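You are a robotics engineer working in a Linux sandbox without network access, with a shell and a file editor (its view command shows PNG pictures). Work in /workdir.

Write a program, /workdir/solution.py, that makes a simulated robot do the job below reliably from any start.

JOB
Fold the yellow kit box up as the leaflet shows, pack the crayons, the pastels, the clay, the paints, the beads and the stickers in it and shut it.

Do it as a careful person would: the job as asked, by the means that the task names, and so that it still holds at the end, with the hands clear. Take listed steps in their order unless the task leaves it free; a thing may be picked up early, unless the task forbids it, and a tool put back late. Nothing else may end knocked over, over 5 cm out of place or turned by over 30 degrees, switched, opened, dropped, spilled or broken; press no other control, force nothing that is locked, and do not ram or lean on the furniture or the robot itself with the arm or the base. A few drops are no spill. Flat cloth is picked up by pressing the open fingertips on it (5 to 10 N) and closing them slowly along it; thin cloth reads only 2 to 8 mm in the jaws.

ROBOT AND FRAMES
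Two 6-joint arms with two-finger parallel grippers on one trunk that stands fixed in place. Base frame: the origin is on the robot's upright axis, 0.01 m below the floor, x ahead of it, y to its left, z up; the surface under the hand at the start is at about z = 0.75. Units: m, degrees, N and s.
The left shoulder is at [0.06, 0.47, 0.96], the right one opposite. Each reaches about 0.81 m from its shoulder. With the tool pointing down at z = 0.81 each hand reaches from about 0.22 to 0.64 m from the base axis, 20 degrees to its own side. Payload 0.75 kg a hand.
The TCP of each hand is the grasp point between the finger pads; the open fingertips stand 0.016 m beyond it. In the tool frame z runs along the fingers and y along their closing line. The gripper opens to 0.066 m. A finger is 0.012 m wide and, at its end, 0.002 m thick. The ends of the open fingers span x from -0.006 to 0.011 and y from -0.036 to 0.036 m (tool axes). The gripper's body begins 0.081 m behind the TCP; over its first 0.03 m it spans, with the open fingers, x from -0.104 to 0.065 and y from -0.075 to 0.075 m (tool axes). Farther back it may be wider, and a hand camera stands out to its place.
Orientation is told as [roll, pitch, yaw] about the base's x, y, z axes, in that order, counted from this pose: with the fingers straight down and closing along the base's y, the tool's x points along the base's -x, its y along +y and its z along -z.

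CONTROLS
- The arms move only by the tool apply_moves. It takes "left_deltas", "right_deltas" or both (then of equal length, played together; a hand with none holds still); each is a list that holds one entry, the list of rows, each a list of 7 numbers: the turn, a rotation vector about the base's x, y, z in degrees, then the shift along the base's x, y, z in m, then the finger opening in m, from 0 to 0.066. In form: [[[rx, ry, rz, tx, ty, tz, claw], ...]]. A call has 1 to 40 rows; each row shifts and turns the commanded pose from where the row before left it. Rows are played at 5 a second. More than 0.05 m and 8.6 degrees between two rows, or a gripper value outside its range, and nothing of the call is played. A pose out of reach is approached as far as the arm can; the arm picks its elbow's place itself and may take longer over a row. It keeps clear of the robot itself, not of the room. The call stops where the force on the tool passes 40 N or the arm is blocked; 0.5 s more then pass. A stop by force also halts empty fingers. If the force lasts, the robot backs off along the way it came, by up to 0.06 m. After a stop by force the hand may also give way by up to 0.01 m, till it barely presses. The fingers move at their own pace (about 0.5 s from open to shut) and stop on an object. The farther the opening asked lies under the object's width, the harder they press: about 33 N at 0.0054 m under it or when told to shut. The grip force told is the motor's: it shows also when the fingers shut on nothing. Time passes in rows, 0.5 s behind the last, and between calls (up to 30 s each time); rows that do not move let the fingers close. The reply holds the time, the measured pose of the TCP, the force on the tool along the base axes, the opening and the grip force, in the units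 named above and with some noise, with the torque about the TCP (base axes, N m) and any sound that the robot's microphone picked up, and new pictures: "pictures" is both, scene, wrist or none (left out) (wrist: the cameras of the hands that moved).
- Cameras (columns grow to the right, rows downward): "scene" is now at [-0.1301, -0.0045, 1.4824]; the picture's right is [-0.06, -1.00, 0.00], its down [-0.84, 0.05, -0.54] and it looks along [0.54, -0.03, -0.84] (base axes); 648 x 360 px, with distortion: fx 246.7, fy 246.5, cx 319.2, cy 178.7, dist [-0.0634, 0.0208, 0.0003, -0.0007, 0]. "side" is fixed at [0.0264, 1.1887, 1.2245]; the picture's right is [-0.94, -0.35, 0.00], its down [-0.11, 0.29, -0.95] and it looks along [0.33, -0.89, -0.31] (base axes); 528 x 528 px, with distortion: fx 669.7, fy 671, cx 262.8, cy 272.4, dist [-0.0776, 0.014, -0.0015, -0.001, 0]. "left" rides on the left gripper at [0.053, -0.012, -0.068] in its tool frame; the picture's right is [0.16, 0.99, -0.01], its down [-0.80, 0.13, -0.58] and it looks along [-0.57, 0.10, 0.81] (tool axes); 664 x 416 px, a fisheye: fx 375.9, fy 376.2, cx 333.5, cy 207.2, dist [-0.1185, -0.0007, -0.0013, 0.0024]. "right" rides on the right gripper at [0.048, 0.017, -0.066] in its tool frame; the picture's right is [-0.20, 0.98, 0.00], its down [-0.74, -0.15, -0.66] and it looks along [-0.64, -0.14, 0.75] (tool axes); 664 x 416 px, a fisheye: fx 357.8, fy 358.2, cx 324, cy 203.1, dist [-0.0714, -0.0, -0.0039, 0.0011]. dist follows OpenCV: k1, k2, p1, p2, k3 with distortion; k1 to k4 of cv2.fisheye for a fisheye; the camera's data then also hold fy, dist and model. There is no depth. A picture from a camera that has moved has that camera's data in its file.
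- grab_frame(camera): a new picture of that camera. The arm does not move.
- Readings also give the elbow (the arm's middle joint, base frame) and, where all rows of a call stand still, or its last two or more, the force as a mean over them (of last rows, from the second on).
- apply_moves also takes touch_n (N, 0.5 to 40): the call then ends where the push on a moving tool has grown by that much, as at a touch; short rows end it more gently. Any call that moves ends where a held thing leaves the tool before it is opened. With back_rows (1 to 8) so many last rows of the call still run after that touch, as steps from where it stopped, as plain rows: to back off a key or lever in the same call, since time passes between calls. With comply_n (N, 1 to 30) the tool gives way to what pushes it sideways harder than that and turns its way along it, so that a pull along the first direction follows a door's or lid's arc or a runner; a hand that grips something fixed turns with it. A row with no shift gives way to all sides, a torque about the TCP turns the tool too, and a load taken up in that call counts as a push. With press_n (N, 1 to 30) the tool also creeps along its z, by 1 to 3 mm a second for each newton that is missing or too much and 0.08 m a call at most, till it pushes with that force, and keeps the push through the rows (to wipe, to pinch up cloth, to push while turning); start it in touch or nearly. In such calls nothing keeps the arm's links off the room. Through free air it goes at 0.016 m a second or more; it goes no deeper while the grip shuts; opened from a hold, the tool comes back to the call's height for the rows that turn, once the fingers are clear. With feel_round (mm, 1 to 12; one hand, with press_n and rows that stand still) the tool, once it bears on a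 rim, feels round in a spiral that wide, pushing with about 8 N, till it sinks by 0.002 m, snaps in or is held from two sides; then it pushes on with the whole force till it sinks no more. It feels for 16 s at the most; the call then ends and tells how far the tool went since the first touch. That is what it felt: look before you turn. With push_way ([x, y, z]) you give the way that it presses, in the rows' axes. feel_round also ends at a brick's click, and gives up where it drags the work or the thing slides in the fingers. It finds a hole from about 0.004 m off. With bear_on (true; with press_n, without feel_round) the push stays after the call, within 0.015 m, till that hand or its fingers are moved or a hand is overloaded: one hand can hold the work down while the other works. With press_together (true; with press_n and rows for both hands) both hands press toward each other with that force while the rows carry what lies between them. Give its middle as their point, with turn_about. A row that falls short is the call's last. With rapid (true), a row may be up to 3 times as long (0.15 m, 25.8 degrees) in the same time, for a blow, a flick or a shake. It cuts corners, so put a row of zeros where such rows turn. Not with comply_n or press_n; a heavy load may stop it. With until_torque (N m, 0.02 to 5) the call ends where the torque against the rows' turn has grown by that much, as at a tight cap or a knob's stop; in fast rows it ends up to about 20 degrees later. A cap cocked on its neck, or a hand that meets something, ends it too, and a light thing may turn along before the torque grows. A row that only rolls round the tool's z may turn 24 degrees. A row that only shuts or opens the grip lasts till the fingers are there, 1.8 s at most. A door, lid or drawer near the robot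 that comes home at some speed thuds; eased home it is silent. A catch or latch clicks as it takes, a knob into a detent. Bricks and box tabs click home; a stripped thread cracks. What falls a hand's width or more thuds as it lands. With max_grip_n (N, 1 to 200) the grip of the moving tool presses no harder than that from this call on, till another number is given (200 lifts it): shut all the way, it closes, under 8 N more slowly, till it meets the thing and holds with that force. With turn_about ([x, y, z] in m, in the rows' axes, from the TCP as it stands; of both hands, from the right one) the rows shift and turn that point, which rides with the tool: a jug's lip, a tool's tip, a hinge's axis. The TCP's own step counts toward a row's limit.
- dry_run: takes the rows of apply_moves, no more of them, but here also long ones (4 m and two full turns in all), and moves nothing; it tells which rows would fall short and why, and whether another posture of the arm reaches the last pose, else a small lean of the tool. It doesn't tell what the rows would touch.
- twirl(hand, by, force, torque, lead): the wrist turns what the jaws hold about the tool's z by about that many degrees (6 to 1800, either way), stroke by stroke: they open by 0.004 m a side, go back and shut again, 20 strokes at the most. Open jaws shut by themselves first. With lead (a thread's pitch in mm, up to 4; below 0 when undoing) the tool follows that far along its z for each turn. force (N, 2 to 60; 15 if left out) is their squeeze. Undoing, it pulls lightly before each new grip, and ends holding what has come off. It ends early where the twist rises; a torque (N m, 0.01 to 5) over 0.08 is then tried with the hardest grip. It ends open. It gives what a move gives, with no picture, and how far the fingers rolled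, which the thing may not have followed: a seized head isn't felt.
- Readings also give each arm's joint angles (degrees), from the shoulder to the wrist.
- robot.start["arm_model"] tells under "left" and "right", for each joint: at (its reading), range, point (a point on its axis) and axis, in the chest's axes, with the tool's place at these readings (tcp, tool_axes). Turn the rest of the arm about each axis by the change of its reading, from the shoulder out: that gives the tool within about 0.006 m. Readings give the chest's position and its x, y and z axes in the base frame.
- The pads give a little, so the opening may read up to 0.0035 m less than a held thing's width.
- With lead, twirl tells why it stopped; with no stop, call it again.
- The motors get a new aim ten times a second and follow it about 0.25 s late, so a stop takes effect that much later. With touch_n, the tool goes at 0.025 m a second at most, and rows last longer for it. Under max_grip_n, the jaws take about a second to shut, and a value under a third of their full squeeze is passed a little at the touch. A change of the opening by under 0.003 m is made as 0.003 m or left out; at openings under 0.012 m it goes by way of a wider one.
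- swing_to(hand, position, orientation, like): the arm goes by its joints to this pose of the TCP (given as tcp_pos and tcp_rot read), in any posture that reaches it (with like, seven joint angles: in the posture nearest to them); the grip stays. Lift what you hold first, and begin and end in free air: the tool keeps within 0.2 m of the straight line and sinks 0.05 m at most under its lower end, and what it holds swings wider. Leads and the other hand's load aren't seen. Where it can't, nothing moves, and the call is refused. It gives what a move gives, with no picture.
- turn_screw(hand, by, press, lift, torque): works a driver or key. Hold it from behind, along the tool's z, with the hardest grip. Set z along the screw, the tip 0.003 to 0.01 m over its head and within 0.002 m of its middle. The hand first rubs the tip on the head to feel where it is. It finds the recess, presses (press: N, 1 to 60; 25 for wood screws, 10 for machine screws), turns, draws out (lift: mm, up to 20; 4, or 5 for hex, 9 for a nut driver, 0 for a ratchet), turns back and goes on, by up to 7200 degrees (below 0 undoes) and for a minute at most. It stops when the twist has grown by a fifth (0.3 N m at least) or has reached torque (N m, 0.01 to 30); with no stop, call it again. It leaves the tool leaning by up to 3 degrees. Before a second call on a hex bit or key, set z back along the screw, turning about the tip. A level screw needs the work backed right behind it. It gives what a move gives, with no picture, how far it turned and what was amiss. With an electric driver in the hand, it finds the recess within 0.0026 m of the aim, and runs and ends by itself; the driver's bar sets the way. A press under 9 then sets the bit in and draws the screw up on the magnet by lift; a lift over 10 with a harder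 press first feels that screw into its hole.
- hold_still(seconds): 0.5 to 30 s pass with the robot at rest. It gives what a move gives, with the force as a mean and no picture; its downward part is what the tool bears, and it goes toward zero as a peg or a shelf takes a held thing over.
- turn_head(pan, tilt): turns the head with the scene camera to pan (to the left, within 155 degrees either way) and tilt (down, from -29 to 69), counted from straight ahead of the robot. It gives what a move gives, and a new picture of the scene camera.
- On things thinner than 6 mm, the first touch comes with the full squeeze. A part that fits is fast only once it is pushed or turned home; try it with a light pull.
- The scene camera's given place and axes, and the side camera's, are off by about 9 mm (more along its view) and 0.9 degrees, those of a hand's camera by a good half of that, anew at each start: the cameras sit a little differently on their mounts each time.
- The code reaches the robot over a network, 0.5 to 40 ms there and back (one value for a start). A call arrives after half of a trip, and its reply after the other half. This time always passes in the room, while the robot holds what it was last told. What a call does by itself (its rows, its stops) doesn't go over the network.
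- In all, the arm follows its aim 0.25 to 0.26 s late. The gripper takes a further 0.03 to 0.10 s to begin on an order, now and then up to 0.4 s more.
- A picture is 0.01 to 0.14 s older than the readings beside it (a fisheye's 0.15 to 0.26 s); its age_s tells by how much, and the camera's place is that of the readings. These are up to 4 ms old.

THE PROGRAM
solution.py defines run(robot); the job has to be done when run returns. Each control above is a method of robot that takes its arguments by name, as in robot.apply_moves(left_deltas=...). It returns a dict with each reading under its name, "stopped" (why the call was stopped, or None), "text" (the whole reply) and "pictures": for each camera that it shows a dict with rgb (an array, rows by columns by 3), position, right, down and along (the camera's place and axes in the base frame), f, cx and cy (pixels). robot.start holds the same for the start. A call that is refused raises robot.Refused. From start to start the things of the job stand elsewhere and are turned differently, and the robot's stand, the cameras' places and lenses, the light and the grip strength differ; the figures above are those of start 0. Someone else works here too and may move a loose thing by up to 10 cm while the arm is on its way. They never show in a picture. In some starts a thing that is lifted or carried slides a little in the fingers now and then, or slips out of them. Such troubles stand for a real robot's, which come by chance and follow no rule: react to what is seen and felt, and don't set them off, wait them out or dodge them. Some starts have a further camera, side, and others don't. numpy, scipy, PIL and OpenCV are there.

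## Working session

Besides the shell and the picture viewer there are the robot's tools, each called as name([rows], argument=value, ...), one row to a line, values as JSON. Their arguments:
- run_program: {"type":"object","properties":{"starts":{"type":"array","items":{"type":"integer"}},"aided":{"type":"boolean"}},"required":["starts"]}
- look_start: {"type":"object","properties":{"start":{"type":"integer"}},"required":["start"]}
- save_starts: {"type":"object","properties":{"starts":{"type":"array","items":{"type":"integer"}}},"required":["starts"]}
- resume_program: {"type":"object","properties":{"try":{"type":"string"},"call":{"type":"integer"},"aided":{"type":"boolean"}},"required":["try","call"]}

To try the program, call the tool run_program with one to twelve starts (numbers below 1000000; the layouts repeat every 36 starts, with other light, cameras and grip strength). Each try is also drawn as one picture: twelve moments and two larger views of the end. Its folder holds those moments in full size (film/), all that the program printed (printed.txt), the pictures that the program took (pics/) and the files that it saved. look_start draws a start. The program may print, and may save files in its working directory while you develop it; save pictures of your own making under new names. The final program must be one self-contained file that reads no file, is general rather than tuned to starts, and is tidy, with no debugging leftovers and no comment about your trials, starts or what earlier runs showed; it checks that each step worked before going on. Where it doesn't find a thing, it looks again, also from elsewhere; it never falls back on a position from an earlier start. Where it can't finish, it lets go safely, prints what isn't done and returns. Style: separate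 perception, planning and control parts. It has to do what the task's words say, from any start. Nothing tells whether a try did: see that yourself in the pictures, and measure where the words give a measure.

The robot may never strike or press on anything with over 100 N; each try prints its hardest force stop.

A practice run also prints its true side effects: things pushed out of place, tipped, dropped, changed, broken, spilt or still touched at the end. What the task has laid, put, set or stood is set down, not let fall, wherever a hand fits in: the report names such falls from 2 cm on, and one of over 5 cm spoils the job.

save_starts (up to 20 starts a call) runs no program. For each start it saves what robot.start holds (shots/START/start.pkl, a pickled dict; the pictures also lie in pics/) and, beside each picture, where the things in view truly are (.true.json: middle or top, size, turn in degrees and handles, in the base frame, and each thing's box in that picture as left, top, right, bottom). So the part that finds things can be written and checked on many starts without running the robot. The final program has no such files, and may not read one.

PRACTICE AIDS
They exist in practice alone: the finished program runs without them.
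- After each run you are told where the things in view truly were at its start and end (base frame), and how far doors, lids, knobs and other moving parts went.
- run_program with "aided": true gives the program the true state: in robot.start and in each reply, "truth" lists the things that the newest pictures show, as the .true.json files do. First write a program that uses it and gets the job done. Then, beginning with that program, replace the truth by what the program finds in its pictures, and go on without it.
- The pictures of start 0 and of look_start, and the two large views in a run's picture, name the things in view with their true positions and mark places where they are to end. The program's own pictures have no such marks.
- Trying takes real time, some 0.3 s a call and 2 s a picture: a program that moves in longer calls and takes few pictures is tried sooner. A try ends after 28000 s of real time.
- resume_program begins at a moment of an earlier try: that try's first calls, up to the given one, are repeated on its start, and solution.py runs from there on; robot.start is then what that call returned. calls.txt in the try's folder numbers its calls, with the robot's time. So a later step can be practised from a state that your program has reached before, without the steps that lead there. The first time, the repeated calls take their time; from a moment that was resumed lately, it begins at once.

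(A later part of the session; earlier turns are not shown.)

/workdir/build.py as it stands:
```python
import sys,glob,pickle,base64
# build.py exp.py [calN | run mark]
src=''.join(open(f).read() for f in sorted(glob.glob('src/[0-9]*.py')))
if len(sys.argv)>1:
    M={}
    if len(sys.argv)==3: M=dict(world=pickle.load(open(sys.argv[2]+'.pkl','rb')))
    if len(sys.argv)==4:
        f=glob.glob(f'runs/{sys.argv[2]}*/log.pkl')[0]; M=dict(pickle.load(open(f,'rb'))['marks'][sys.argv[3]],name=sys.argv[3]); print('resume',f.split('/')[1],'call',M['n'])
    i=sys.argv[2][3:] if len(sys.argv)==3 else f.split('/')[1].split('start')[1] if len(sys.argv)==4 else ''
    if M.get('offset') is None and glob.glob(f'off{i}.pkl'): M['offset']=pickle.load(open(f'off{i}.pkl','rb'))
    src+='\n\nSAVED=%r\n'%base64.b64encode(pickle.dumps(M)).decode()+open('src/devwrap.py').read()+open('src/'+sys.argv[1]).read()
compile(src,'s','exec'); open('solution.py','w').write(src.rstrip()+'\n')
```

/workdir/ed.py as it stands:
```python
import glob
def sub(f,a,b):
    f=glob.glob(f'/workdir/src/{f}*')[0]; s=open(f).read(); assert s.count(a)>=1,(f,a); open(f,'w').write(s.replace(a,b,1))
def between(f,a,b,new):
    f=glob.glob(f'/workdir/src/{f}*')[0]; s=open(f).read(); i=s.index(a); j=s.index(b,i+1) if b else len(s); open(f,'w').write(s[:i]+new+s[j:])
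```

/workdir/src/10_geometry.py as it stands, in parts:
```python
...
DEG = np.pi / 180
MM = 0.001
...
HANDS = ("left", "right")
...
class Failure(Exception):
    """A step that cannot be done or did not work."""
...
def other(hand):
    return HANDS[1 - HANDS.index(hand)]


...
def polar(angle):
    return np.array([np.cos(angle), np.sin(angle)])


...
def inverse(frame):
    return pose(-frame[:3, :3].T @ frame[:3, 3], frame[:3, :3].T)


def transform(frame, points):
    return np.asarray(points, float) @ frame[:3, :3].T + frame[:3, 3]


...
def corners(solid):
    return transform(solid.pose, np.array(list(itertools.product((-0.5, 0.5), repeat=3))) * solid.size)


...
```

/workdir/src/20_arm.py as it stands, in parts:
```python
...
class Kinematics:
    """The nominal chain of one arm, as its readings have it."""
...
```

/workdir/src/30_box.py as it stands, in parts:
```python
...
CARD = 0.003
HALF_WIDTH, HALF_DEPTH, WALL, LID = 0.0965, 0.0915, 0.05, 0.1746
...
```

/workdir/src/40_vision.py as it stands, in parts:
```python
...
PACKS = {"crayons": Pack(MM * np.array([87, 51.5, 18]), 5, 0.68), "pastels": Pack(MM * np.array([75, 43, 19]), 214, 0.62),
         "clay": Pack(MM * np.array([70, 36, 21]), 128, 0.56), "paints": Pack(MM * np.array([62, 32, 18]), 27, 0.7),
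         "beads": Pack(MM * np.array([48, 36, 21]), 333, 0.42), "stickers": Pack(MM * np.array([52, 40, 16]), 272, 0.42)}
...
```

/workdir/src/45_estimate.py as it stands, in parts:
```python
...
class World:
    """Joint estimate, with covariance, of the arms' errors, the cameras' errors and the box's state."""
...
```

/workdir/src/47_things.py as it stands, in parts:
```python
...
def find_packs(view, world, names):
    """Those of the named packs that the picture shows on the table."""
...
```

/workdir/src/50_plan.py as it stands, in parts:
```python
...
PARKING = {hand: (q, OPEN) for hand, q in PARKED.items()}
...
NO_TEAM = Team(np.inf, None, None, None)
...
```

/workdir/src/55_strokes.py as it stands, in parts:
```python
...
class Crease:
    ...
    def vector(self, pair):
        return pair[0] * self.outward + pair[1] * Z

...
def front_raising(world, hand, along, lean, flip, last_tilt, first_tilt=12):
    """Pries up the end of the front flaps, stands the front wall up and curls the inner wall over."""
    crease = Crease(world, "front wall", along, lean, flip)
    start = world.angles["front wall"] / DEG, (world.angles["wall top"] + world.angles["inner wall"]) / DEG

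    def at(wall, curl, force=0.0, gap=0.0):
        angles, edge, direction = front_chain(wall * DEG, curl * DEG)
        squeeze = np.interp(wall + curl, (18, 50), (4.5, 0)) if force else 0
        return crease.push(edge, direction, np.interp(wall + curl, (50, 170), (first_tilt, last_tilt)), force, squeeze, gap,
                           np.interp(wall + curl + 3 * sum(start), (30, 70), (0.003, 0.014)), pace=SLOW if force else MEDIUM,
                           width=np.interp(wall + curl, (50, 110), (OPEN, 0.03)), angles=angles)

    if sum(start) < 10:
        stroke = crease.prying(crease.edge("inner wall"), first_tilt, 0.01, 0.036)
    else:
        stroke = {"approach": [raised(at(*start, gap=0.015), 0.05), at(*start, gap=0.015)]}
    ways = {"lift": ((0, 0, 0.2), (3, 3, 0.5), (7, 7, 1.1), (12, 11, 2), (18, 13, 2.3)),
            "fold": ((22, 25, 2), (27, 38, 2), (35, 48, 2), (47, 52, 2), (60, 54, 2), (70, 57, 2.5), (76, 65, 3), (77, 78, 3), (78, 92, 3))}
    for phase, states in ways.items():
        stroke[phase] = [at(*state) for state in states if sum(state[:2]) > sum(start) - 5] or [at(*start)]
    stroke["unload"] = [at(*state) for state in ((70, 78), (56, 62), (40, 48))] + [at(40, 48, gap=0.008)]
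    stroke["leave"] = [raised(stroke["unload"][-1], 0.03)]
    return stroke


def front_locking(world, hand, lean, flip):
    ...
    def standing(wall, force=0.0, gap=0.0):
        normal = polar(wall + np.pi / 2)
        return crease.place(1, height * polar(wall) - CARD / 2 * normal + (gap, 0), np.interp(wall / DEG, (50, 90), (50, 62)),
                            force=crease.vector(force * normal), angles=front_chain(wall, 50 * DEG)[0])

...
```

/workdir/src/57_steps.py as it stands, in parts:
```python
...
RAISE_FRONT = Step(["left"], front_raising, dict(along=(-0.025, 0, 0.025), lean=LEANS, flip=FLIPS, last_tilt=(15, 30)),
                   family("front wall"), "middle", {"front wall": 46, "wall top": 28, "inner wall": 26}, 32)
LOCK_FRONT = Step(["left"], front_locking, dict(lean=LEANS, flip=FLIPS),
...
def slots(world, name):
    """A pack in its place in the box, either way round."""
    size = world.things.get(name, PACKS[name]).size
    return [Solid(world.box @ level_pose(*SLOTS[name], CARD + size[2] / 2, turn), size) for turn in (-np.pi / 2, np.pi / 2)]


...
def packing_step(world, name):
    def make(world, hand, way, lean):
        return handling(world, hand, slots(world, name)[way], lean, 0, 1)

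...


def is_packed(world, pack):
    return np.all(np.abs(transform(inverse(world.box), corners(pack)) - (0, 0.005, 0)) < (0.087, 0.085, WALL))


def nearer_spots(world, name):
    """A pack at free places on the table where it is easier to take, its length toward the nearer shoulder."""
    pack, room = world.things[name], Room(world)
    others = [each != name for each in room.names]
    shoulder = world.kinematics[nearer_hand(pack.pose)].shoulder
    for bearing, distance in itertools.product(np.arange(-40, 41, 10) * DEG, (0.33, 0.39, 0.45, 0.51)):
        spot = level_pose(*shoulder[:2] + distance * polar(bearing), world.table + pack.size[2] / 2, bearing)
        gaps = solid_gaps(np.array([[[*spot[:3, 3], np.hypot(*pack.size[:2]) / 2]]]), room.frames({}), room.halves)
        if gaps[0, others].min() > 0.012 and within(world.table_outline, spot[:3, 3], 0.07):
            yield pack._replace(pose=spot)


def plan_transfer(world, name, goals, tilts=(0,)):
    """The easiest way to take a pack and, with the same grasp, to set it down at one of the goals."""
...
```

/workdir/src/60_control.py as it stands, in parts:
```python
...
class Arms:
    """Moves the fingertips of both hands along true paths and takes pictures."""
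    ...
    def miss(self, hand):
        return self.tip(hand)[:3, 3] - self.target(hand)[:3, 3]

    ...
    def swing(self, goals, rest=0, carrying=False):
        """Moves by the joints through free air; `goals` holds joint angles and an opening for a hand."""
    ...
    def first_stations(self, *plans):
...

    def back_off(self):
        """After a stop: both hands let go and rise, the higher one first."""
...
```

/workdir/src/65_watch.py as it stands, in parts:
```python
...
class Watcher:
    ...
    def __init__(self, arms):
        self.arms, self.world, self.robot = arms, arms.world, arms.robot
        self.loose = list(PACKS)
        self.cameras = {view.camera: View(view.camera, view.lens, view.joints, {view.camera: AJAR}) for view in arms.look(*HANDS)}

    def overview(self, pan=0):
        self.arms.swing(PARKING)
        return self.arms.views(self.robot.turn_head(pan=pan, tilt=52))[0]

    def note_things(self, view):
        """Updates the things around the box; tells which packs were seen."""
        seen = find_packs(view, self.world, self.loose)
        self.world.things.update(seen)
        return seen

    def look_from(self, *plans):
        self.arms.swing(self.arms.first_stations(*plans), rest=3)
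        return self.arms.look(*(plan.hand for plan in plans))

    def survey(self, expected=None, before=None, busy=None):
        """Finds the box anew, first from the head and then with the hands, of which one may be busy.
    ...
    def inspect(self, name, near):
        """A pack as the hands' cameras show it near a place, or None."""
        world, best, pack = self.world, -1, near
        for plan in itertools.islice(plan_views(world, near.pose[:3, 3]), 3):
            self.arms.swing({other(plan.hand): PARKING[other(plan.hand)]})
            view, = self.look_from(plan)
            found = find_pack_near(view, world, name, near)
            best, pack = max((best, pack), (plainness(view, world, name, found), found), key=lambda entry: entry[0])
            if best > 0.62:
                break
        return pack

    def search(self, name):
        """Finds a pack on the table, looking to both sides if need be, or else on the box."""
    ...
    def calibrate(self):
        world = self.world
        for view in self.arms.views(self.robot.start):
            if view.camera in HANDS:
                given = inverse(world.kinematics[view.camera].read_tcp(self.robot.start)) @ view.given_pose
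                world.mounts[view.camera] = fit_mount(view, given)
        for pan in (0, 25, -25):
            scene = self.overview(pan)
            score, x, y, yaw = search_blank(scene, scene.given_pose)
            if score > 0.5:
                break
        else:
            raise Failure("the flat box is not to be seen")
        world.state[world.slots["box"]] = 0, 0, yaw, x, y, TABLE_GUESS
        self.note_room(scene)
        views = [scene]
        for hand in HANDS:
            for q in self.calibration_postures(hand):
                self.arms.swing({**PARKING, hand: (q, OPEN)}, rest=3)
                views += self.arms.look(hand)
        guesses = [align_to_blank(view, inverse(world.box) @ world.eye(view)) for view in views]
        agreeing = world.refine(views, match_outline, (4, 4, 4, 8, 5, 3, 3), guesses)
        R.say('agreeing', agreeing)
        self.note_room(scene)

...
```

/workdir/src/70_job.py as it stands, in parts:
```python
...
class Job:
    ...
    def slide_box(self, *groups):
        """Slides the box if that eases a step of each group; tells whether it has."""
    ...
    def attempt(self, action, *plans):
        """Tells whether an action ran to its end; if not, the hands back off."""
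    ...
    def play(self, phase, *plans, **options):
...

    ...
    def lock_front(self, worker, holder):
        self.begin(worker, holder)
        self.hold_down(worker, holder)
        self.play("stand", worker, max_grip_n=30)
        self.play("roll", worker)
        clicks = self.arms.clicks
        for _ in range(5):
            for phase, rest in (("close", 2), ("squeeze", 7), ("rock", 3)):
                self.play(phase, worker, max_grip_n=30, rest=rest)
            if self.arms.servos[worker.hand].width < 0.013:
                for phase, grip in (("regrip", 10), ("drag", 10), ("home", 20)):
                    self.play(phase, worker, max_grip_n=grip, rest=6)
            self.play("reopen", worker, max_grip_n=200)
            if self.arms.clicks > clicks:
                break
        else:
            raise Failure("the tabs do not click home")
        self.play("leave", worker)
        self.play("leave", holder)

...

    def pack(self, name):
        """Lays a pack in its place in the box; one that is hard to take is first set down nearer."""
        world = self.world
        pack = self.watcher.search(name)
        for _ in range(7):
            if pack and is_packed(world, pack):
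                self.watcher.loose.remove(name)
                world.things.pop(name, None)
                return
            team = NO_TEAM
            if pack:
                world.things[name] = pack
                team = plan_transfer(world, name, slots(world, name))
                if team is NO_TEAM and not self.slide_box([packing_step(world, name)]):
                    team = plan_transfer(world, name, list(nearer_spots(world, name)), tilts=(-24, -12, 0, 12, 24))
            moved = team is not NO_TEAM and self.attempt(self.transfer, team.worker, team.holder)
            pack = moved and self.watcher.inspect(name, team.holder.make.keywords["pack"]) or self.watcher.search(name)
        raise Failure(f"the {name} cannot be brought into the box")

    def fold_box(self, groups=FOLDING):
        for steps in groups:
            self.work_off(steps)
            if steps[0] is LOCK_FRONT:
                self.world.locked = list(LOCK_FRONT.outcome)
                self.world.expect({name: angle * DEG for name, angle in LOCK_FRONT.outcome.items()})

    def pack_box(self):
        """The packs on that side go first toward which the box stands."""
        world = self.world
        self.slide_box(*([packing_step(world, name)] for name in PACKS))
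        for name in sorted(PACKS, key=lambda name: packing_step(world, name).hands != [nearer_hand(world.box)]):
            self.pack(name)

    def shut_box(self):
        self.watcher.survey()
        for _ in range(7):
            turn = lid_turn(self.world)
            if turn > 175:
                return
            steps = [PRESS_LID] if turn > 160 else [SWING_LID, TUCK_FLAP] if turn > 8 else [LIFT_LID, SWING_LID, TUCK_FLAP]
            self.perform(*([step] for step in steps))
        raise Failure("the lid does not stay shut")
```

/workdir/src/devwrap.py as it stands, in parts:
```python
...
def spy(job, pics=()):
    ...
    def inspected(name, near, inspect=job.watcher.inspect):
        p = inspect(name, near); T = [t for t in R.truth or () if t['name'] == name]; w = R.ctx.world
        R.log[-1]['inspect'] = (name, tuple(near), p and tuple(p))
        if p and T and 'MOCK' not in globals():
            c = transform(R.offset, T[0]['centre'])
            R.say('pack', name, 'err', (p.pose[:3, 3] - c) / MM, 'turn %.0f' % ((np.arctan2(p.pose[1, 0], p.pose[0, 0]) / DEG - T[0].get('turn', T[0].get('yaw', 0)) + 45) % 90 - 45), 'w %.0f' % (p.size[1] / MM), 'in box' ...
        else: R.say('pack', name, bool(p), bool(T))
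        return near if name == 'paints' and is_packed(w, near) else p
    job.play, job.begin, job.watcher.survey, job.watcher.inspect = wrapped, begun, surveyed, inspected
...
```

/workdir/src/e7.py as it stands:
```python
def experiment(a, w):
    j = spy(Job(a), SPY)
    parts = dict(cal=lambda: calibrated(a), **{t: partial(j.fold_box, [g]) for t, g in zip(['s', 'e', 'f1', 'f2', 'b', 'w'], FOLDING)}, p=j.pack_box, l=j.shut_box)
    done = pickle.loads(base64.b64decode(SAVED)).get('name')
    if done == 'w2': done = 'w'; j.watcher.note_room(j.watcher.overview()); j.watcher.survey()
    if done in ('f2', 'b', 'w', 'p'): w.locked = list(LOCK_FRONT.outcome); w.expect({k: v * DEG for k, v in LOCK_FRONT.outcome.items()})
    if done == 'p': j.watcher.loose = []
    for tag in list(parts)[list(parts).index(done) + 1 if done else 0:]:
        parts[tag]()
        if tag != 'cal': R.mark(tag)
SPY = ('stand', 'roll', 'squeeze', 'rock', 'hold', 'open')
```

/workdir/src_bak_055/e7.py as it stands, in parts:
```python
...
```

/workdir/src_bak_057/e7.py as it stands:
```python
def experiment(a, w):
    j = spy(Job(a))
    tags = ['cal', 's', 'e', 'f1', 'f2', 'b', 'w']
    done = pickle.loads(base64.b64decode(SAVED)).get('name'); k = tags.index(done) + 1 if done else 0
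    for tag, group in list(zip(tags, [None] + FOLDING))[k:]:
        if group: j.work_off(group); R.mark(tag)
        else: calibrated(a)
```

View /workdir/v/m.png

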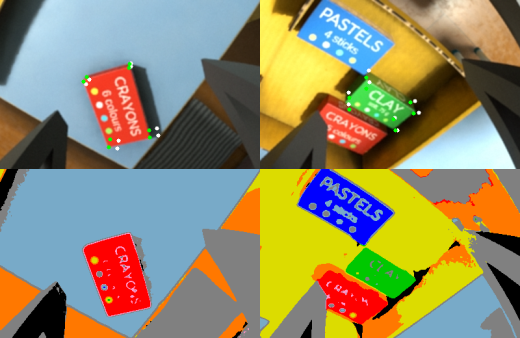

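```bash
cd /workdir && cat > /tmp/p.py <<'E'
import sys; sys.path.insert(0,'/workdir')
from ed import *
sub('55','(77, 78, 3), (78, 92, 3))}','(77, 78, 3), (78, 90, 3), (80, 101, 3))}')
sub('55','''height * polar(wall) - CARD / 2 * normal + (gap, 0), np.interp(wall / DEG, (50, 90), (50, 62)),''','''0.042 * polar(wall) - CARD / 2 * normal + (gap, 0), np.interp(wall / DEG, (50, 90), (50, 67)),''')
sub('57','{"front wall": 46, "wall top": 28, "inner wall": 26}','{"front wall": 47, "wall top": 45, "inner wall": 4}')
sub('70','''        self.play("roll", worker)
''','''        self.play("roll", worker)
        if self.arms.miss(worker.hand)[2] > 10 * MM:
            raise Failure("the inner wall does not roll over")
''')
between('70','    def pack(self','    def fold_box','''    def pack(self, name, pack):
        """Lays a pack in its place in the box; one that is hard to take is first set down nearer.

        `pack` is where it was last seen. One that has fallen into the box is taken up and laid down properly.
        """
        world, watcher, laid = self.world, self.watcher, True
        for tries in range(9):
            if pack and laid and is_packed(world, name, pack, neatly=tries < 4):
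                watcher.packed[name] = inverse(world.box) @ pack.pose
                world.things.pop(name, None)
                return
            watcher.packed.pop(name, None)
            team = NO_TEAM
            if pack:
                world.things[name] = pack
                team = plan_transfer(world, name, slots(world, name))
                if team is NO_TEAM and not self.slide_box([packing_step(world, name)]):
                    team = plan_transfer(world, name, list(nearer_spots(world, name)), tilts=(-24, -12, 0, 12, 24))
            laid = team is NO_TEAM or self.attempt(self.transfer, team.worker, team.holder)
            pack = team.holder and laid and watcher.inspect(name, team.holder.make.keywords["pack"]) or watcher.search(name)
        raise Failure(f"the {name} cannot be brought into the box")

''')
sub('70','''watcher.packed[name] = inverse(world.box) @ pack.pose''','''watcher.packed.add(name)''')
sub('70','''watcher.packed.pop(name, None)''','''watcher.packed.discard(name)''')
sub('70','''            self.pack(name)
''','''            self.pack(name, self.watcher.search(name))
        self.watcher.survey()
        for name in PACKS:
            self.pack(name, self.watcher.inspect(name, slots(world, name)[0]))
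''')
sub('70','''toward which the box stands."""''','''toward which the box stands. Then all are checked once more."""''')
sub('70','''    def shut_box(self):
        self.watcher.survey()
''','''    def shut_box(self):
''')
sub('70','''        raise Failure("the lid does not stay shut")
''','''        raise Failure("the lid does not stay shut")


def run(robot):
    arms = Arms(robot, World({hand: Kinematics(hand) for hand in HANDS}))
    job = Job(arms)
    parts = {"finding the box": job.watcher.calibrate, "folding it": job.fold_box, "packing it": job.pack_box, "shutting it": job.shut_box}
    try:
        for name, part in list(parts.items()):
            part()
            del parts[name]
    except (Failure, robot.Refused) as failure:
        print(f"Not done: {', '.join(parts)} ({failure}).")
        arms.back_off()
    job.attempt(arms.swing, PARKING)
''')
between('57','def is_packed','def nearer_spots','''def is_packed(world, name, pack, neatly):
    """Whether a pack lies in the box clear of the lid's wings and flap and, if `neatly`, also of the other packs' places."""
    inside = np.all(np.abs(transform(inverse(world.box), corners(pack)) - (0, 0.004, 0)) < (0.087, 0.086, WALL))
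    return inside and (not neatly or cdist(corners(pack), corners(slots(world, name)[0]._replace(size=pack.size))).min(1).max() < 0.012)


''')
sub('65','self.loose = list(PACKS)','self.packed = set()')
sub('65','find_packs(view, self.world, self.loose)','find_packs(view, self.world, [name for name in PACKS if name not in self.packed])')
sub('65','''    def overview(self, pan=0):
        self.arms.swing(PARKING)
''','''    def go(self, stations, rest=0):
        try:
            self.arms.swing(stations, rest)
        except Failure:
            self.arms.back_off()
            self.arms.swing(stations, rest)

    def overview(self, pan=0):
        self.go(PARKING)
''')
sub('65','self.arms.swing(self.arms.first_stations(*plans), rest=3)','self.go(self.arms.first_stations(*plans), rest=3)')
sub('65','self.arms.swing({other(plan.hand)','self.go({other(plan.hand)')
sub('65','self.arms.swing({**PARKING, hand','self.go({**PARKING, hand')
sub('devwrap',"return near if name == 'paints' and is_packed(w, near) else p","return p")
sub('e7',"j.watcher.loose = []","j.watcher.packed = set(PACKS); j.watcher.survey()")
sub('e7',"SPY = ('stand', 'roll', 'squeeze', 'rock', 'hold', 'open')","SPY = ('roll', 'hold')")
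E
python3 /tmp/p.py && python3 build.py e7.py && (python3 mock.py 11 & python3 mock.py 4; wait)
```

```text
ok time 1568 calls 656 pics 117
ok time 1591 calls 648 pics 115
```

run_program(starts=[41,47,57,22,2,32], aided=true)

```text
start 41: the program ran to its end; ended at 4 s after 6 calls; force stops 0; side effects: none; picture: runs/062_start41/film.png
truly, at the start (base frame, m): yellow kit box middle [0.435, 0.031, 0.738], turned -161.0 degrees; crayons middle [0.486, -0.4, 0.747], turned 165.0 degrees; yellow kit box inside top [0.436, 0.029, 0.74], turned -161.0 degrees; pastels middle [0.714, 0.314, 0.747], turned 152.0 degrees; clay middle [0.489, 0.359, 0.748], turned -101.0 degrees; paints middle [0.321, 0.414, 0.746], turned -144.0 degrees; beads middle [0.636, -0.395, 0.747], turned -24.0 degrees; stickers middle [0.411, -0.359, 0.745], turned 71.0 degrees; yellow kit box right lid wing middle [0.405, -0.225, 0.738], turned to 0.0 degrees (shut 90.0, open 0.0); yellow kit box right front ear middle [0.282, 0.102, 0.738], turned to -0.0 degrees (shut 90.0, open 0.0); yellow kit box front wall middle [0.397, 0.141, 0.738], turned to -0.0 degrees (shut 90.0, open 0.0); yellow kit box wall top middle [0.388, 0.168, 0.738], turned to -0.0 degrees (shut 90.0, open 0.0); yellow kit box right back ear middle [0.358, -0.119, 0.738], turned to 0.0 degrees (shut 90.0, open 0.0); yellow kit box inner wall middle [0.379, 0.194, 0.738], turned to 0.0 degrees (shut 90.0, open 0.0); yellow kit box lid middle [0.51, -0.185, 0.738], turned to 0.0 degrees (shut 90.0, open 0.0); yellow kit box right side middle [0.32, -0.009, 0.738], turned to 0.0 degrees (shut 90.0, open 0.0)
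truly, at the end (base frame, m): yellow kit box middle [0.435, 0.031, 0.738], turned -161.0 degrees; crayons middle [0.486, -0.4, 0.747], turned 165.0 degrees; yellow kit box inside top [0.436, 0.029, 0.74], turned -161.0 degrees; pastels middle [0.714, 0.314, 0.747], turned 152.0 degrees; clay middle [0.489, 0.359, 0.748], turned -101.0 degrees; paints middle [0.321, 0.414, 0.746], turned -144.0 degrees; beads middle [0.636, -0.395, 0.747], turned -24.0 degrees; stickers middle [0.411, -0.359, 0.745], turned 71.0 degrees; yellow kit box lid flap middle [0.545, -0.286, 0.738], turned to 0.0 degrees (shut 90.0, open 0.0); yellow kit box right lid wing middle [0.405, -0.225, 0.738], turned to 0.0 degrees (shut 90.0, open 0.0); yellow kit box lid middle [0.51, -0.185, 0.738], turned to 0.0 degrees (shut 90.0, open 0.0); yellow kit box left front ear middle [0.512, 0.181, 0.738], turned to -0.0 degrees (shut 90.0, open 0.0); yellow kit box inner wall middle [0.379, 0.194, 0.738], turned to 0.0 degrees (shut 90.0, open 0.0); yellow kit box wall top middle [0.388, 0.168, 0.738], turned to -0.0 degrees (shut 90.0, open 0.0); yellow kit box front wall middle [0.397, 0.141, 0.738], turned to -0.0 degrees (shut 90.0, open 0.0); yellow kit box left lid wing middle [0.616, -0.152, 0.738], turned to 0.0 degrees (shut 90.0, open 0.0)
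truly, parts that move: yellow kit box right lid wing turns from 90 (shut) to 0 (open) degrees: 0 at the start, 0 to 0 on the way, 0 at the end; yellow kit box right front ear turns from 90 (shut) to 0 (open) degrees: -0 at the start, -0 to -0 on the way, -0 at the end; yellow kit box front wall turns from 90 (shut) to 0 (open) degrees: -0 at the start, -0 to -0 on the way, -0 at the end; yellow kit box wall top turns from 90 (shut) to 0 (open) degrees: -0 at the start, -0 to -0 on the way, -0 at the end; yellow kit box right back ear turns from 90 (shut) to 0 (open) degrees: 0 at the start, 0 to 0 on the way, 0 at the end; yellow kit box inner wall turns from 90 (shut) to 0 (open) degrees: 0 at the start, 0 to 0 on the way, 0 at the end; yellow kit box lid turns from 90 (shut) to 0 (open) degrees: 0 at the start, 0 to 0 on the way, 0 at the end; yellow kit box right side turns from 90 (shut) to 0 (open) degrees: 0 at the start, 0 to 0 on the way, 0 at the end

start 47: the program ran to its end; ended at 1155 s after 504 calls; force stops 0; side effects: none; picture: runs/062_start47/film.png
truly, at the start (base frame, m): yellow kit box middle [0.462, 0.087, 0.74], turned 138.0 degrees; crayons middle [0.295, 0.301, 0.748], turned 38.0 degrees; yellow kit box inside top [0.461, 0.085, 0.742], turned 138.0 degrees; pastels middle [0.447, -0.481, 0.748], turned -43.0 degrees; clay middle [0.304, 0.409, 0.749], turned 113.0 degrees; paints middle [0.386, 0.33, 0.747], turned 92.0 degrees; beads middle [0.459, -0.277, 0.749], turned 24.0 degrees; stickers middle [0.319, -0.374, 0.746], turned -167.0 degrees; yellow kit box lid middle [0.309, -0.083, 0.74], turned to 0.0 degrees (shut 90.0, open 0.0); yellow kit box left lid wing middle [0.39, -0.16, 0.74], turned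 to 0.0 degrees (shut 90.0, open 0.0); yellow kit box lid flap middle [0.238, -0.162, 0.74], turned to 0.0 degrees (shut 90.0, open 0.0); yellow kit box right side middle [0.372, 0.168, 0.74], turned to 0.0 degrees (shut 90.0, open 0.0); yellow kit box right front ear middle [0.45, 0.255, 0.74], turned to -0.0 degrees (shut 90.0, open 0.0); yellow kit box back wall middle [0.384, 0.0, 0.74], turned to -0.0 degrees (shut 90.0, open 0.0); yellow kit box left back ear middle [0.474, -0.081, 0.74], turned to 0.0 degrees (shut 90.0, open 0.0); yellow kit box right lid wing middle [0.224, -0.011, 0.74], turned to 0.0 degrees (shut 90.0, open 0.0)
truly, at the end (base frame, m): yellow kit box middle [0.341, 0.037, 0.74], turned 178.0 degrees; crayons middle [0.387, 0.067, 0.751], turned 89.0 degrees; yellow kit box inside top [0.341, 0.035, 0.742], turned 178.0 degrees; pastels middle [0.447, -0.481, 0.748], turned -43.0 degrees; clay middle [0.304, 0.409, 0.749], turned 113.0 degrees; paints middle [0.374, 0.336, 0.747], turned 74.0 degrees; beads middle [0.459, -0.277, 0.749], turned 26.0 degrees; stickers middle [0.319, -0.374, 0.746], turned -167.0 degrees; yellow kit box lid flap middle [0.329, -0.29, 0.757], turned to 52.3 degrees (shut 90.0, open 0.0); yellow kit box left lid wing middle [0.421, -0.197, 0.759], turned to 101.7 degrees (shut 90.0, open 0.0); yellow kit box wall top middle [0.344, 0.126, 0.791], turned to 79.0 degrees (shut 90.0, open 0.0); yellow kit box left front ear middle [0.411, 0.123, 0.766], turned to 89.6 degrees (shut 90.0, open 0.0); yellow kit box lid middle [0.333, -0.191, 0.74], turned to -0.0 degrees (shut 90.0, open 0.0); yellow kit box front wall middle [0.344, 0.129, 0.765], turned to 89.5 degrees (shut 90.0, open 0.0); yellow kit box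 inner wall middle [0.344, 0.122, 0.767], turned to 100.0 degrees (shut 90.0, open 0.0); yellow kit box right lid wing middle [0.244, -0.191, 0.76], turned to 98.7 degrees (shut 90.0, open 0.0)
truly, parts that move: yellow kit box lid turns from 90 (shut) to 0 (open) degrees: 0 at the start, 0 to 0.1 on the way, -0 at the end; yellow kit box left lid wing turns from 90 (shut) to 0 (open) degrees: 0 at the start, 0 to 172 on the way, 101.7 at the end; yellow kit box lid flap turns from 90 (shut) to 0 (open) degrees: 0 at the start, 0 to 92.1 on the way, 52.3 at the end; yellow kit box right side turns from 90 (shut) to 0 (open) degrees: 0 at the start, 0 to 153.5 on the way, 89.3 at the end; yellow kit box right front ear turns from 90 (shut) to 0 (open) degrees: -0 at the start, -54.5 to 133.1 on the way, 89.6 at the end; yellow kit box back wall turns from 90 (shut) to 0 (open) degrees: -0 at the start, -0.2 to 0.1 on the way, 0 at the end; yellow kit box left back ear turns from 90 (shut) to 0 (open) degrees: 0 at the start, -34.8 to 130.7 on the way, 76.3 at the end; yellow kit box right lid wing turns from 90 (shut) to 0 (open) degrees: 0 at the start, 0 to 167.3 on the way, 98.7 at the end

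start 57: the program ran to its end; ended at 833 s after 352 calls; force stops 0; side effects: none; picture: runs/062_start57/film.png
truly, at the start (base frame, m): yellow kit box middle [0.438, 0.023, 0.746], turned 147.0 degrees; crayons middle [0.661, 0.37, 0.753], turned -95.0 degrees; yellow kit box inside top [0.437, 0.022, 0.748], turned 147.0 degrees; pastels middle [0.543, 0.339, 0.755], turned 110.0 degrees; clay middle [0.432, 0.442, 0.756], turned 105.0 degrees; paints middle [0.347, -0.339, 0.754], turned -168.0 degrees; beads middle [0.415, -0.434, 0.756], turned 115.0 degrees; stickers middle [0.539, -0.346, 0.753], turned -148.0 degrees; yellow kit box left lid wing middle [0.406, -0.232, 0.746], turned to 0.0 degrees (shut 90.0, open 0.0); yellow kit box lid middle [0.314, -0.168, 0.746], turned to 0.0 degrees (shut 90.0, open 0.0); yellow kit box left back ear middle [0.477, -0.14, 0.746], turned to 0.0 degrees (shut 90.0, open 0.0); yellow kit box back wall middle [0.375, -0.075, 0.746], turned to -0.0 degrees (shut 90.0, open 0.0); yellow kit box lid flap middle [0.256, -0.258, 0.746], turned to 0.0 degrees (shut 90.0, open 0.0); yellow kit box right lid wing middle [0.218, -0.111, 0.746], turned to 0.0 degrees (shut 90.0, open 0.0); yellow kit box right back ear middle [0.273, -0.008, 0.746], turned to 0.0 degrees (shut 90.0, open 0.0); yellow kit box left side middle [0.54, -0.043, 0.746], turned to 0.0 degrees (shut 90.0, open 0.0)
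truly, at the end (base frame, m): yellow kit box middle [0.414, 0.065, 0.746], turned 164.0 degrees; crayons middle [0.661, 0.37, 0.753], turned -95.0 degrees; yellow kit box inside top [0.414, 0.063, 0.748], turned 164.0 degrees; pastels middle [0.543, 0.339, 0.755], turned 110.0 degrees; clay middle [0.432, 0.442, 0.756], turned 105.0 degrees; paints middle [0.347, -0.339, 0.754], turned -168.0 degrees; beads middle [0.415, -0.434, 0.756], turned 115.0 degrees; stickers middle [0.539, -0.346, 0.753], turned -148.0 degrees; yellow kit box inner wall middle [0.441, 0.161, 0.801], turned to 72.5 degrees (shut 90.0, open 0.0); yellow kit box wall top middle [0.447, 0.183, 0.79], turned to 34.7 degrees (shut 90.0, open 0.0); yellow kit box right front ear middle [0.371, 0.172, 0.774], turned to 83.3 degrees (shut 90.0, open 0.0); yellow kit box front wall middle [0.443, 0.168, 0.766], turned to 52.4 degrees (shut 90.0, open 0.0); yellow kit box left back ear middle [0.484, -0.075, 0.771], turned to -12.0 degrees (shut 90.0, open 0.0); yellow kit box back wall middle [0.383, -0.047, 0.746], turned to 0.0 degrees (shut 90.0, open 0.0); yellow kit box right back ear middle [0.282, -0.018, 0.771], turned to -13.0 degrees (shut 90.0, open 0.0); yellow kit box left front ear middle [0.506, 0.135, 0.774], turned to 83.0 degrees (shut 90.0, open 0.0)
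truly, parts that move: yellow kit box left lid wing turns from 90 (shut) to 0 (open) degrees: 0 at the start, 0 to 0.1 on the way, 0.1 at the end; yellow kit box lid turns from 90 (shut) to 0 (open) degrees: 0 at the start, 0 to 0.1 on the way, -0 at the end; yellow kit box left back ear turns from 90 (shut) to 0 (open) degrees: 0 at the start, -27.9 to 0 on the way, -12 at the end; yellow kit box back wall turns from 90 (shut) to 0 (open) degrees: -0 at the start, -0.1 to 0.7 on the way, 0 at the end; yellow kit box lid flap turns from 90 (shut) to 0 (open) degrees: 0 at the start, 0 to 0 on the way, 0 at the end; yellow kit box right lid wing turns from 90 (shut) to 0 (open) degrees: 0 at the start, 0 to 0 on the way, -0 at the end; yellow kit box right back ear turns from 90 (shut) to 0 (open) degrees: 0 at the start, -29.7 to 0 on the way, -13 at the end; yellow kit box left side turns from 90 (shut) to 0 (open) degrees: 0 at the start, 0 to 146.8 on the way, 84.2 at the end

start 22: the program ran to its end; ended at 701 s after 294 calls; force stops 1, the hardest at 40 N; side effects: none; picture: runs/062_start22/film.png
truly, at the start (base frame, m): yellow kit box middle [0.364, 0.208, 0.736], turned -179.0 degrees; crayons middle [0.417, 0.517, 0.743], turned 122.0 degrees; yellow kit box inside top [0.364, 0.207, 0.738], turned -179.0 degrees; pastels middle [0.438, -0.211, 0.744], turned 129.0 degrees; clay middle [0.269, 0.457, 0.745], turned 68.0 degrees; paints middle [0.242, 0.55, 0.744], turned 112.0 degrees; beads middle [0.388, -0.304, 0.745], turned -6.0 degrees; stickers middle [0.543, -0.378, 0.743], turned 26.0 degrees; yellow kit box front wall middle [0.363, 0.325, 0.736], turned to -0.0 degrees (shut 90.0, open 0.0); yellow kit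 box wall top middle [0.363, 0.353, 0.736], turned to -0.0 degrees (shut 90.0, open 0.0); yellow kit box inner wall middle [0.362, 0.381, 0.736], turned to 0.0 degrees (shut 90.0, open 0.0); yellow kit box left front ear middle [0.484, 0.327, 0.736], turned to -0.0 degrees (shut 90.0, open 0.0); yellow kit box right lid wing middle [0.256, -0.025, 0.736], turned to 0.0 degrees (shut 90.0, open 0.0); yellow kit box lid middle [0.367, -0.02, 0.736], turned to 0.0 degrees (shut 90.0, open 0.0); yellow kit box left side middle [0.486, 0.21, 0.736], turned to 0.0 degrees (shut 90.0, open 0.0); yellow kit box right front ear middle [0.241, 0.324, 0.736], turned to -0.0 degrees (shut 90.0, open 0.0)
truly, at the end (base frame, m): yellow kit box middle [0.363, 0.099, 0.736], turned 153.0 degrees; crayons middle [0.417, 0.517, 0.743], turned 122.0 degrees; yellow kit box inside top [0.362, 0.097, 0.738], turned 153.0 degrees; pastels middle [0.438, -0.211, 0.744], turned 129.0 degrees; clay middle [0.269, 0.457, 0.745], turned 68.0 degrees; paints middle [0.242, 0.55, 0.744], turned 112.0 degrees; beads middle [0.388, -0.304, 0.745], turned -6.0 degrees; stickers middle [0.543, -0.378, 0.743], turned 26.0 degrees; yellow kit box inner wall middle [0.408, 0.186, 0.793], turned to 78.2 degrees (shut 90.0, open 0.0); yellow kit box wall top middle [0.418, 0.206, 0.781], turned to 26.0 degrees (shut 90.0, open 0.0); yellow kit box right front ear middle [0.343, 0.209, 0.762], turned to 89.0 degrees (shut 90.0, open 0.0); yellow kit box left back ear middle [0.403, -0.052, 0.761], turned to -13.0 degrees (shut 90.0, open 0.0); yellow kit box back wall middle [0.309, -0.005, 0.736], turned to -0.0 degrees (shut 90.0, open 0.0); yellow kit box front wall middle [0.412, 0.193, 0.757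], turned to 55.3 degrees (shut 90.0, open 0.0); yellow kit box right side middle [0.276, 0.143, 0.762], turned to 87.9 degrees (shut 90.0, open 0.0); yellow kit box left side middle [0.45, 0.053, 0.762], turned to 85.7 degrees (shut 90.0, open 0.0)
truly, parts that move: yellow kit box front wall turns from 90 (shut) to 0 (open) degrees: -0 at the start, -0 to 100.9 on the way, 55.3 at the end; yellow kit box wall top turns from 90 (shut) to 0 (open) degrees: -0 at the start, -0 to 60.4 on the way, 26 at the end; yellow kit box inner wall turns from 90 (shut) to 0 (open) degrees: 0 at the start, 0 to 127.9 on the way, 78.2 at the end; yellow kit box left front ear turns from 90 (shut) to 0 (open) degrees: -0 at the start, -28 to 133.2 on the way, 84.6 at the end; yellow kit box right lid wing turns from 90 (shut) to 0 (open) degrees: 0 at the start, 0 to 0 on the way, 0 at the end; yellow kit box lid turns from 90 (shut) to 0 (open) degrees: 0 at the start, 0 to 0 on the way, -0 at the end; yellow kit box left side turns from 90 (shut) to 0 (open) degrees: 0 at the start, 0 to 146.9 on the way, 85.7 at the end; yellow kit box right front ear turns from 90 (shut) to 0 (open) degrees: -0 at the start, -42.6 to 153.2 on the way, 89 at the end

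start 2: the program ran to its end; ended at 1554 s after 702 calls; force stops 1, the hardest at 47 N; side effects: none; picture: runs/062_start2/film.png
truly, at the start (base frame, m): yellow kit box middle [0.41, 0.113, 0.738], turned -176.0 degrees; crayons middle [0.263, 0.439, 0.745], turned -94.0 degrees; yellow kit box inside top [0.41, 0.112, 0.739], turned -176.0 degrees; pastels middle [0.6, -0.34, 0.746], turned 26.0 degrees; clay middle [0.386, -0.341, 0.747], turned -25.0 degrees; paints middle [0.466, -0.4, 0.746], turned 159.0 degrees; beads middle [0.695, 0.271, 0.748], turned 13.0 degrees; stickers middle [0.306, 0.334, 0.744], turned 11.0 degrees; yellow kit box front wall middle [0.401, 0.23, 0.738], turned to -0.0 degrees (shut 90.0, open 0.0); yellow kit box wall top middle [0.399, 0.258, 0.738], turned to -0.0 degrees (shut 90.0, open 0.0); yellow kit box inner wall middle [0.397, 0.286, 0.738], turned to 0.0 degrees (shut 90.0, open 0.0); yellow kit box right front ear middle [0.28, 0.221, 0.738], turned to -0.0 degrees (shut 90.0, open 0.0); yellow kit box right lid wing middle [0.316, -0.126, 0.738], turned to 0.0 degrees (shut 90.0, open 0.0); yellow kit box right side middle [0.288, 0.104, 0.738], turned to 0.0 degrees (shut 90.0, open 0.0); yellow kit box lid middle [0.427, -0.114, 0.738], turned to 0.0 degrees (shut 90.0, open 0.0); yellow kit box left front ear middle [0.522, 0.239, 0.738], turned to -0.0 degrees (shut 90.0, open 0.0)
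truly, at the end (base frame, m): yellow kit box middle [0.328, -0.001, 0.738], turned -177.0 degrees; crayons middle [0.371, 0.034, 0.748], turned 93.0 degrees; yellow kit box inside top [0.328, -0.002, 0.739], turned -177.0 degrees; pastels middle [0.28, -0.048, 0.749], turned 93.0 degrees; clay middle [0.318, 0.039, 0.75], turned -85.0 degrees; paints middle [0.272, 0.035, 0.749], turned 95.0 degrees; beads middle [0.382, -0.05, 0.751], turned -87.0 degrees; stickers middle [0.337, -0.049, 0.747], turned 97.0 degrees; yellow kit box lid flap middle [0.342, -0.319, 0.804], turned to 45.3 degrees (shut 90.0, open 0.0); yellow kit box left lid wing middle [0.43, -0.219, 0.782], turned to 89.9 degrees (shut 90.0, open 0.0); yellow kit box right back ear middle [0.263, -0.095, 0.764], turned to 83.6 degrees (shut 90.0, open 0.0); yellow kit box right side middle [0.231, -0.005, 0.763], turned to 88.9 degrees (shut 90.0, open 0.0); yellow kit box lid middle [0.338, -0.226, 0.762], turned to 14.1 degrees (shut 90.0, open 0.0); yellow kit box right lid wing middle [0.249, -0.227, 0.782], turned to 99.2 degrees (shut 90.0, open 0.0); yellow kit box right front ear middle [0.257, 0.085, 0.764], turned to 89.6 degrees (shut 90.0, open 0.0); yellow kit box wall top middle [0.324, 0.088, 0.789], turned to 81.6 degrees (shut 90.0, open 0.0)
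truly, parts that move: yellow kit box front wall turns from 90 (shut) to 0 (open) degrees: -0 at the start, -0 to 91.1 on the way, 89.5 at the end; yellow kit box wall top turns from 90 (shut) to 0 (open) degrees: -0 at the start, -0 to 97.7 on the way, 81.6 at the end; yellow kit box inner wall turns from 90 (shut) to 0 (open) degrees: 0 at the start, 0 to 99.8 on the way, 97.5 at the end; yellow kit box right front ear turns from 90 (shut) to 0 (open) degrees: -0 at the start, -26.9 to 136.9 on the way, 89.6 at the end; yellow kit box right lid wing turns from 90 (shut) to 0 (open) degrees: 0 at the start, 0 to 168.4 on the way, 99.2 at the end; yellow kit box right side turns from 90 (shut) to 0 (open) degrees: 0 at the start, 0 to 145.9 on the way, 88.9 at the end; yellow kit box lid turns from 90 (shut) to 0 (open) degrees: 0 at the start, 0 to 89.1 on the way, 14.1 at the end; yellow kit box left front ear turns from 90 (shut) to 0 (open) degrees: -0 at the start, -33.5 to 129 on the way, 89.6 at the end

start 32: the program ran to its end; ended at 1214 s after 512 calls; force stops 0; side effects: none; picture: runs/062_start32/film.png
truly, at the start (base frame, m): yellow kit box middle [0.478, 0.03, 0.732], turned 177.0 degrees; crayons middle [0.35, 0.398, 0.74], turned 39.0 degrees; yellow kit box inside top [0.478, 0.028, 0.734], turned 177.0 degrees; pastels middle [0.494, -0.466, 0.74], turned 153.0 degrees; clay middle [0.713, 0.405, 0.741], turned 106.0 degrees; paints middle [0.497, -0.379, 0.74], turned -147.0 degrees; beads middle [0.528, 0.394, 0.741], turned -86.0 degrees; stickers middle [0.371, -0.44, 0.739], turned 82.0 degrees; yellow kit box right back ear middle [0.35, -0.079, 0.732], turned to 0.0 degrees (shut 90.0, open 0.0); yellow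 kit box right lid wing middle [0.353, -0.195, 0.732], turned to 0.0 degrees (shut 90.0, open 0.0); yellow kit box back wall middle [0.471, -0.087, 0.732], turned to -0.0 degrees (shut 90.0, open 0.0); yellow kit box right side middle [0.356, 0.037, 0.732], turned to 0.0 degrees (shut 90.0, open 0.0); yellow kit box lid middle [0.464, -0.198, 0.732], turned to 0.0 degrees (shut 90.0, open 0.0); yellow kit box right front ear middle [0.363, 0.154, 0.732], turned to -0.0 degrees (shut 90.0, open 0.0); yellow kit box lid flap middle [0.458, -0.305, 0.732], turned to 0.0 degrees (shut 90.0, open 0.0); yellow kit box front wall middle [0.485, 0.146, 0.732], turned to -0.0 degrees (shut 90.0, open 0.0)
truly, at the end (base frame, m): yellow kit box middle [0.375, 0.067, 0.733], turned -174.0 degrees; crayons middle [0.35, 0.398, 0.74], turned 39.0 degrees; yellow kit box inside top [0.375, 0.066, 0.734], turned -174.0 degrees; pastels middle [0.494, -0.466, 0.74], turned 153.0 degrees; clay middle [0.713, 0.405, 0.741], turned 106.0 degrees; paints middle [0.497, -0.379, 0.74], turned -147.0 degrees; beads middle [0.528, 0.394, 0.741], turned -86.0 degrees; stickers middle [0.371, -0.44, 0.739], turned 82.0 degrees; yellow kit box wall top middle [0.365, 0.155, 0.783], turned to 79.3 degrees (shut 90.0, open 0.0); yellow kit box front wall middle [0.365, 0.159, 0.758], turned to 89.5 degrees (shut 90.0, open 0.0); yellow kit box left front ear middle [0.433, 0.162, 0.758], turned to 89.6 degrees (shut 90.0, open 0.0); yellow kit box inner wall middle [0.366, 0.151, 0.759], turned to 99.8 degrees (shut 90.0, open 0.0); yellow kit box right front ear middle [0.298, 0.148, 0.758], turned to 89.6 degrees (shut 90.0, open 0.0); yellow kit box left side middle [0.471, 0.078, 0.758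], turned to 88.8 degrees (shut 90.0, open 0.0); yellow kit box lid flap middle [0.41, -0.259, 0.748], turned to 48.1 degrees (shut 90.0, open 0.0); yellow kit box right side middle [0.278, 0.057, 0.758], turned to 89.4 degrees (shut 90.0, open 0.0)
truly, parts that move: yellow kit box right back ear turns from 90 (shut) to 0 (open) degrees: 0 at the start, -25.4 to 112.2 on the way, 63.6 at the end; yellow kit box right lid wing turns from 90 (shut) to 0 (open) degrees: 0 at the start, 0 to 168.2 on the way, 99.2 at the end; yellow kit box back wall turns from 90 (shut) to 0 (open) degrees: -0 at the start, -0.8 to 0.3 on the way, -0 at the end; yellow kit box right side turns from 90 (shut) to 0 (open) degrees: 0 at the start, 0 to 145.3 on the way, 89.4 at the end; yellow kit box lid turns from 90 (shut) to 0 (open) degrees: 0 at the start, 0 to 0.1 on the way, 0 at the end; yellow kit box right front ear turns from 90 (shut) to 0 (open) degrees: -0 at the start, -25.4 to 139.5 on the way, 89.6 at the end; yellow kit box lid flap turns from 90 (shut) to 0 (open) degrees: 0 at the start, 0 to 85.8 on the way, 48.1 at the end; yellow kit box front wall turns from 90 (shut) to 0 (open) degrees: -0 at the start, -0 to 91.1 on the way, 89.5 at the end
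```

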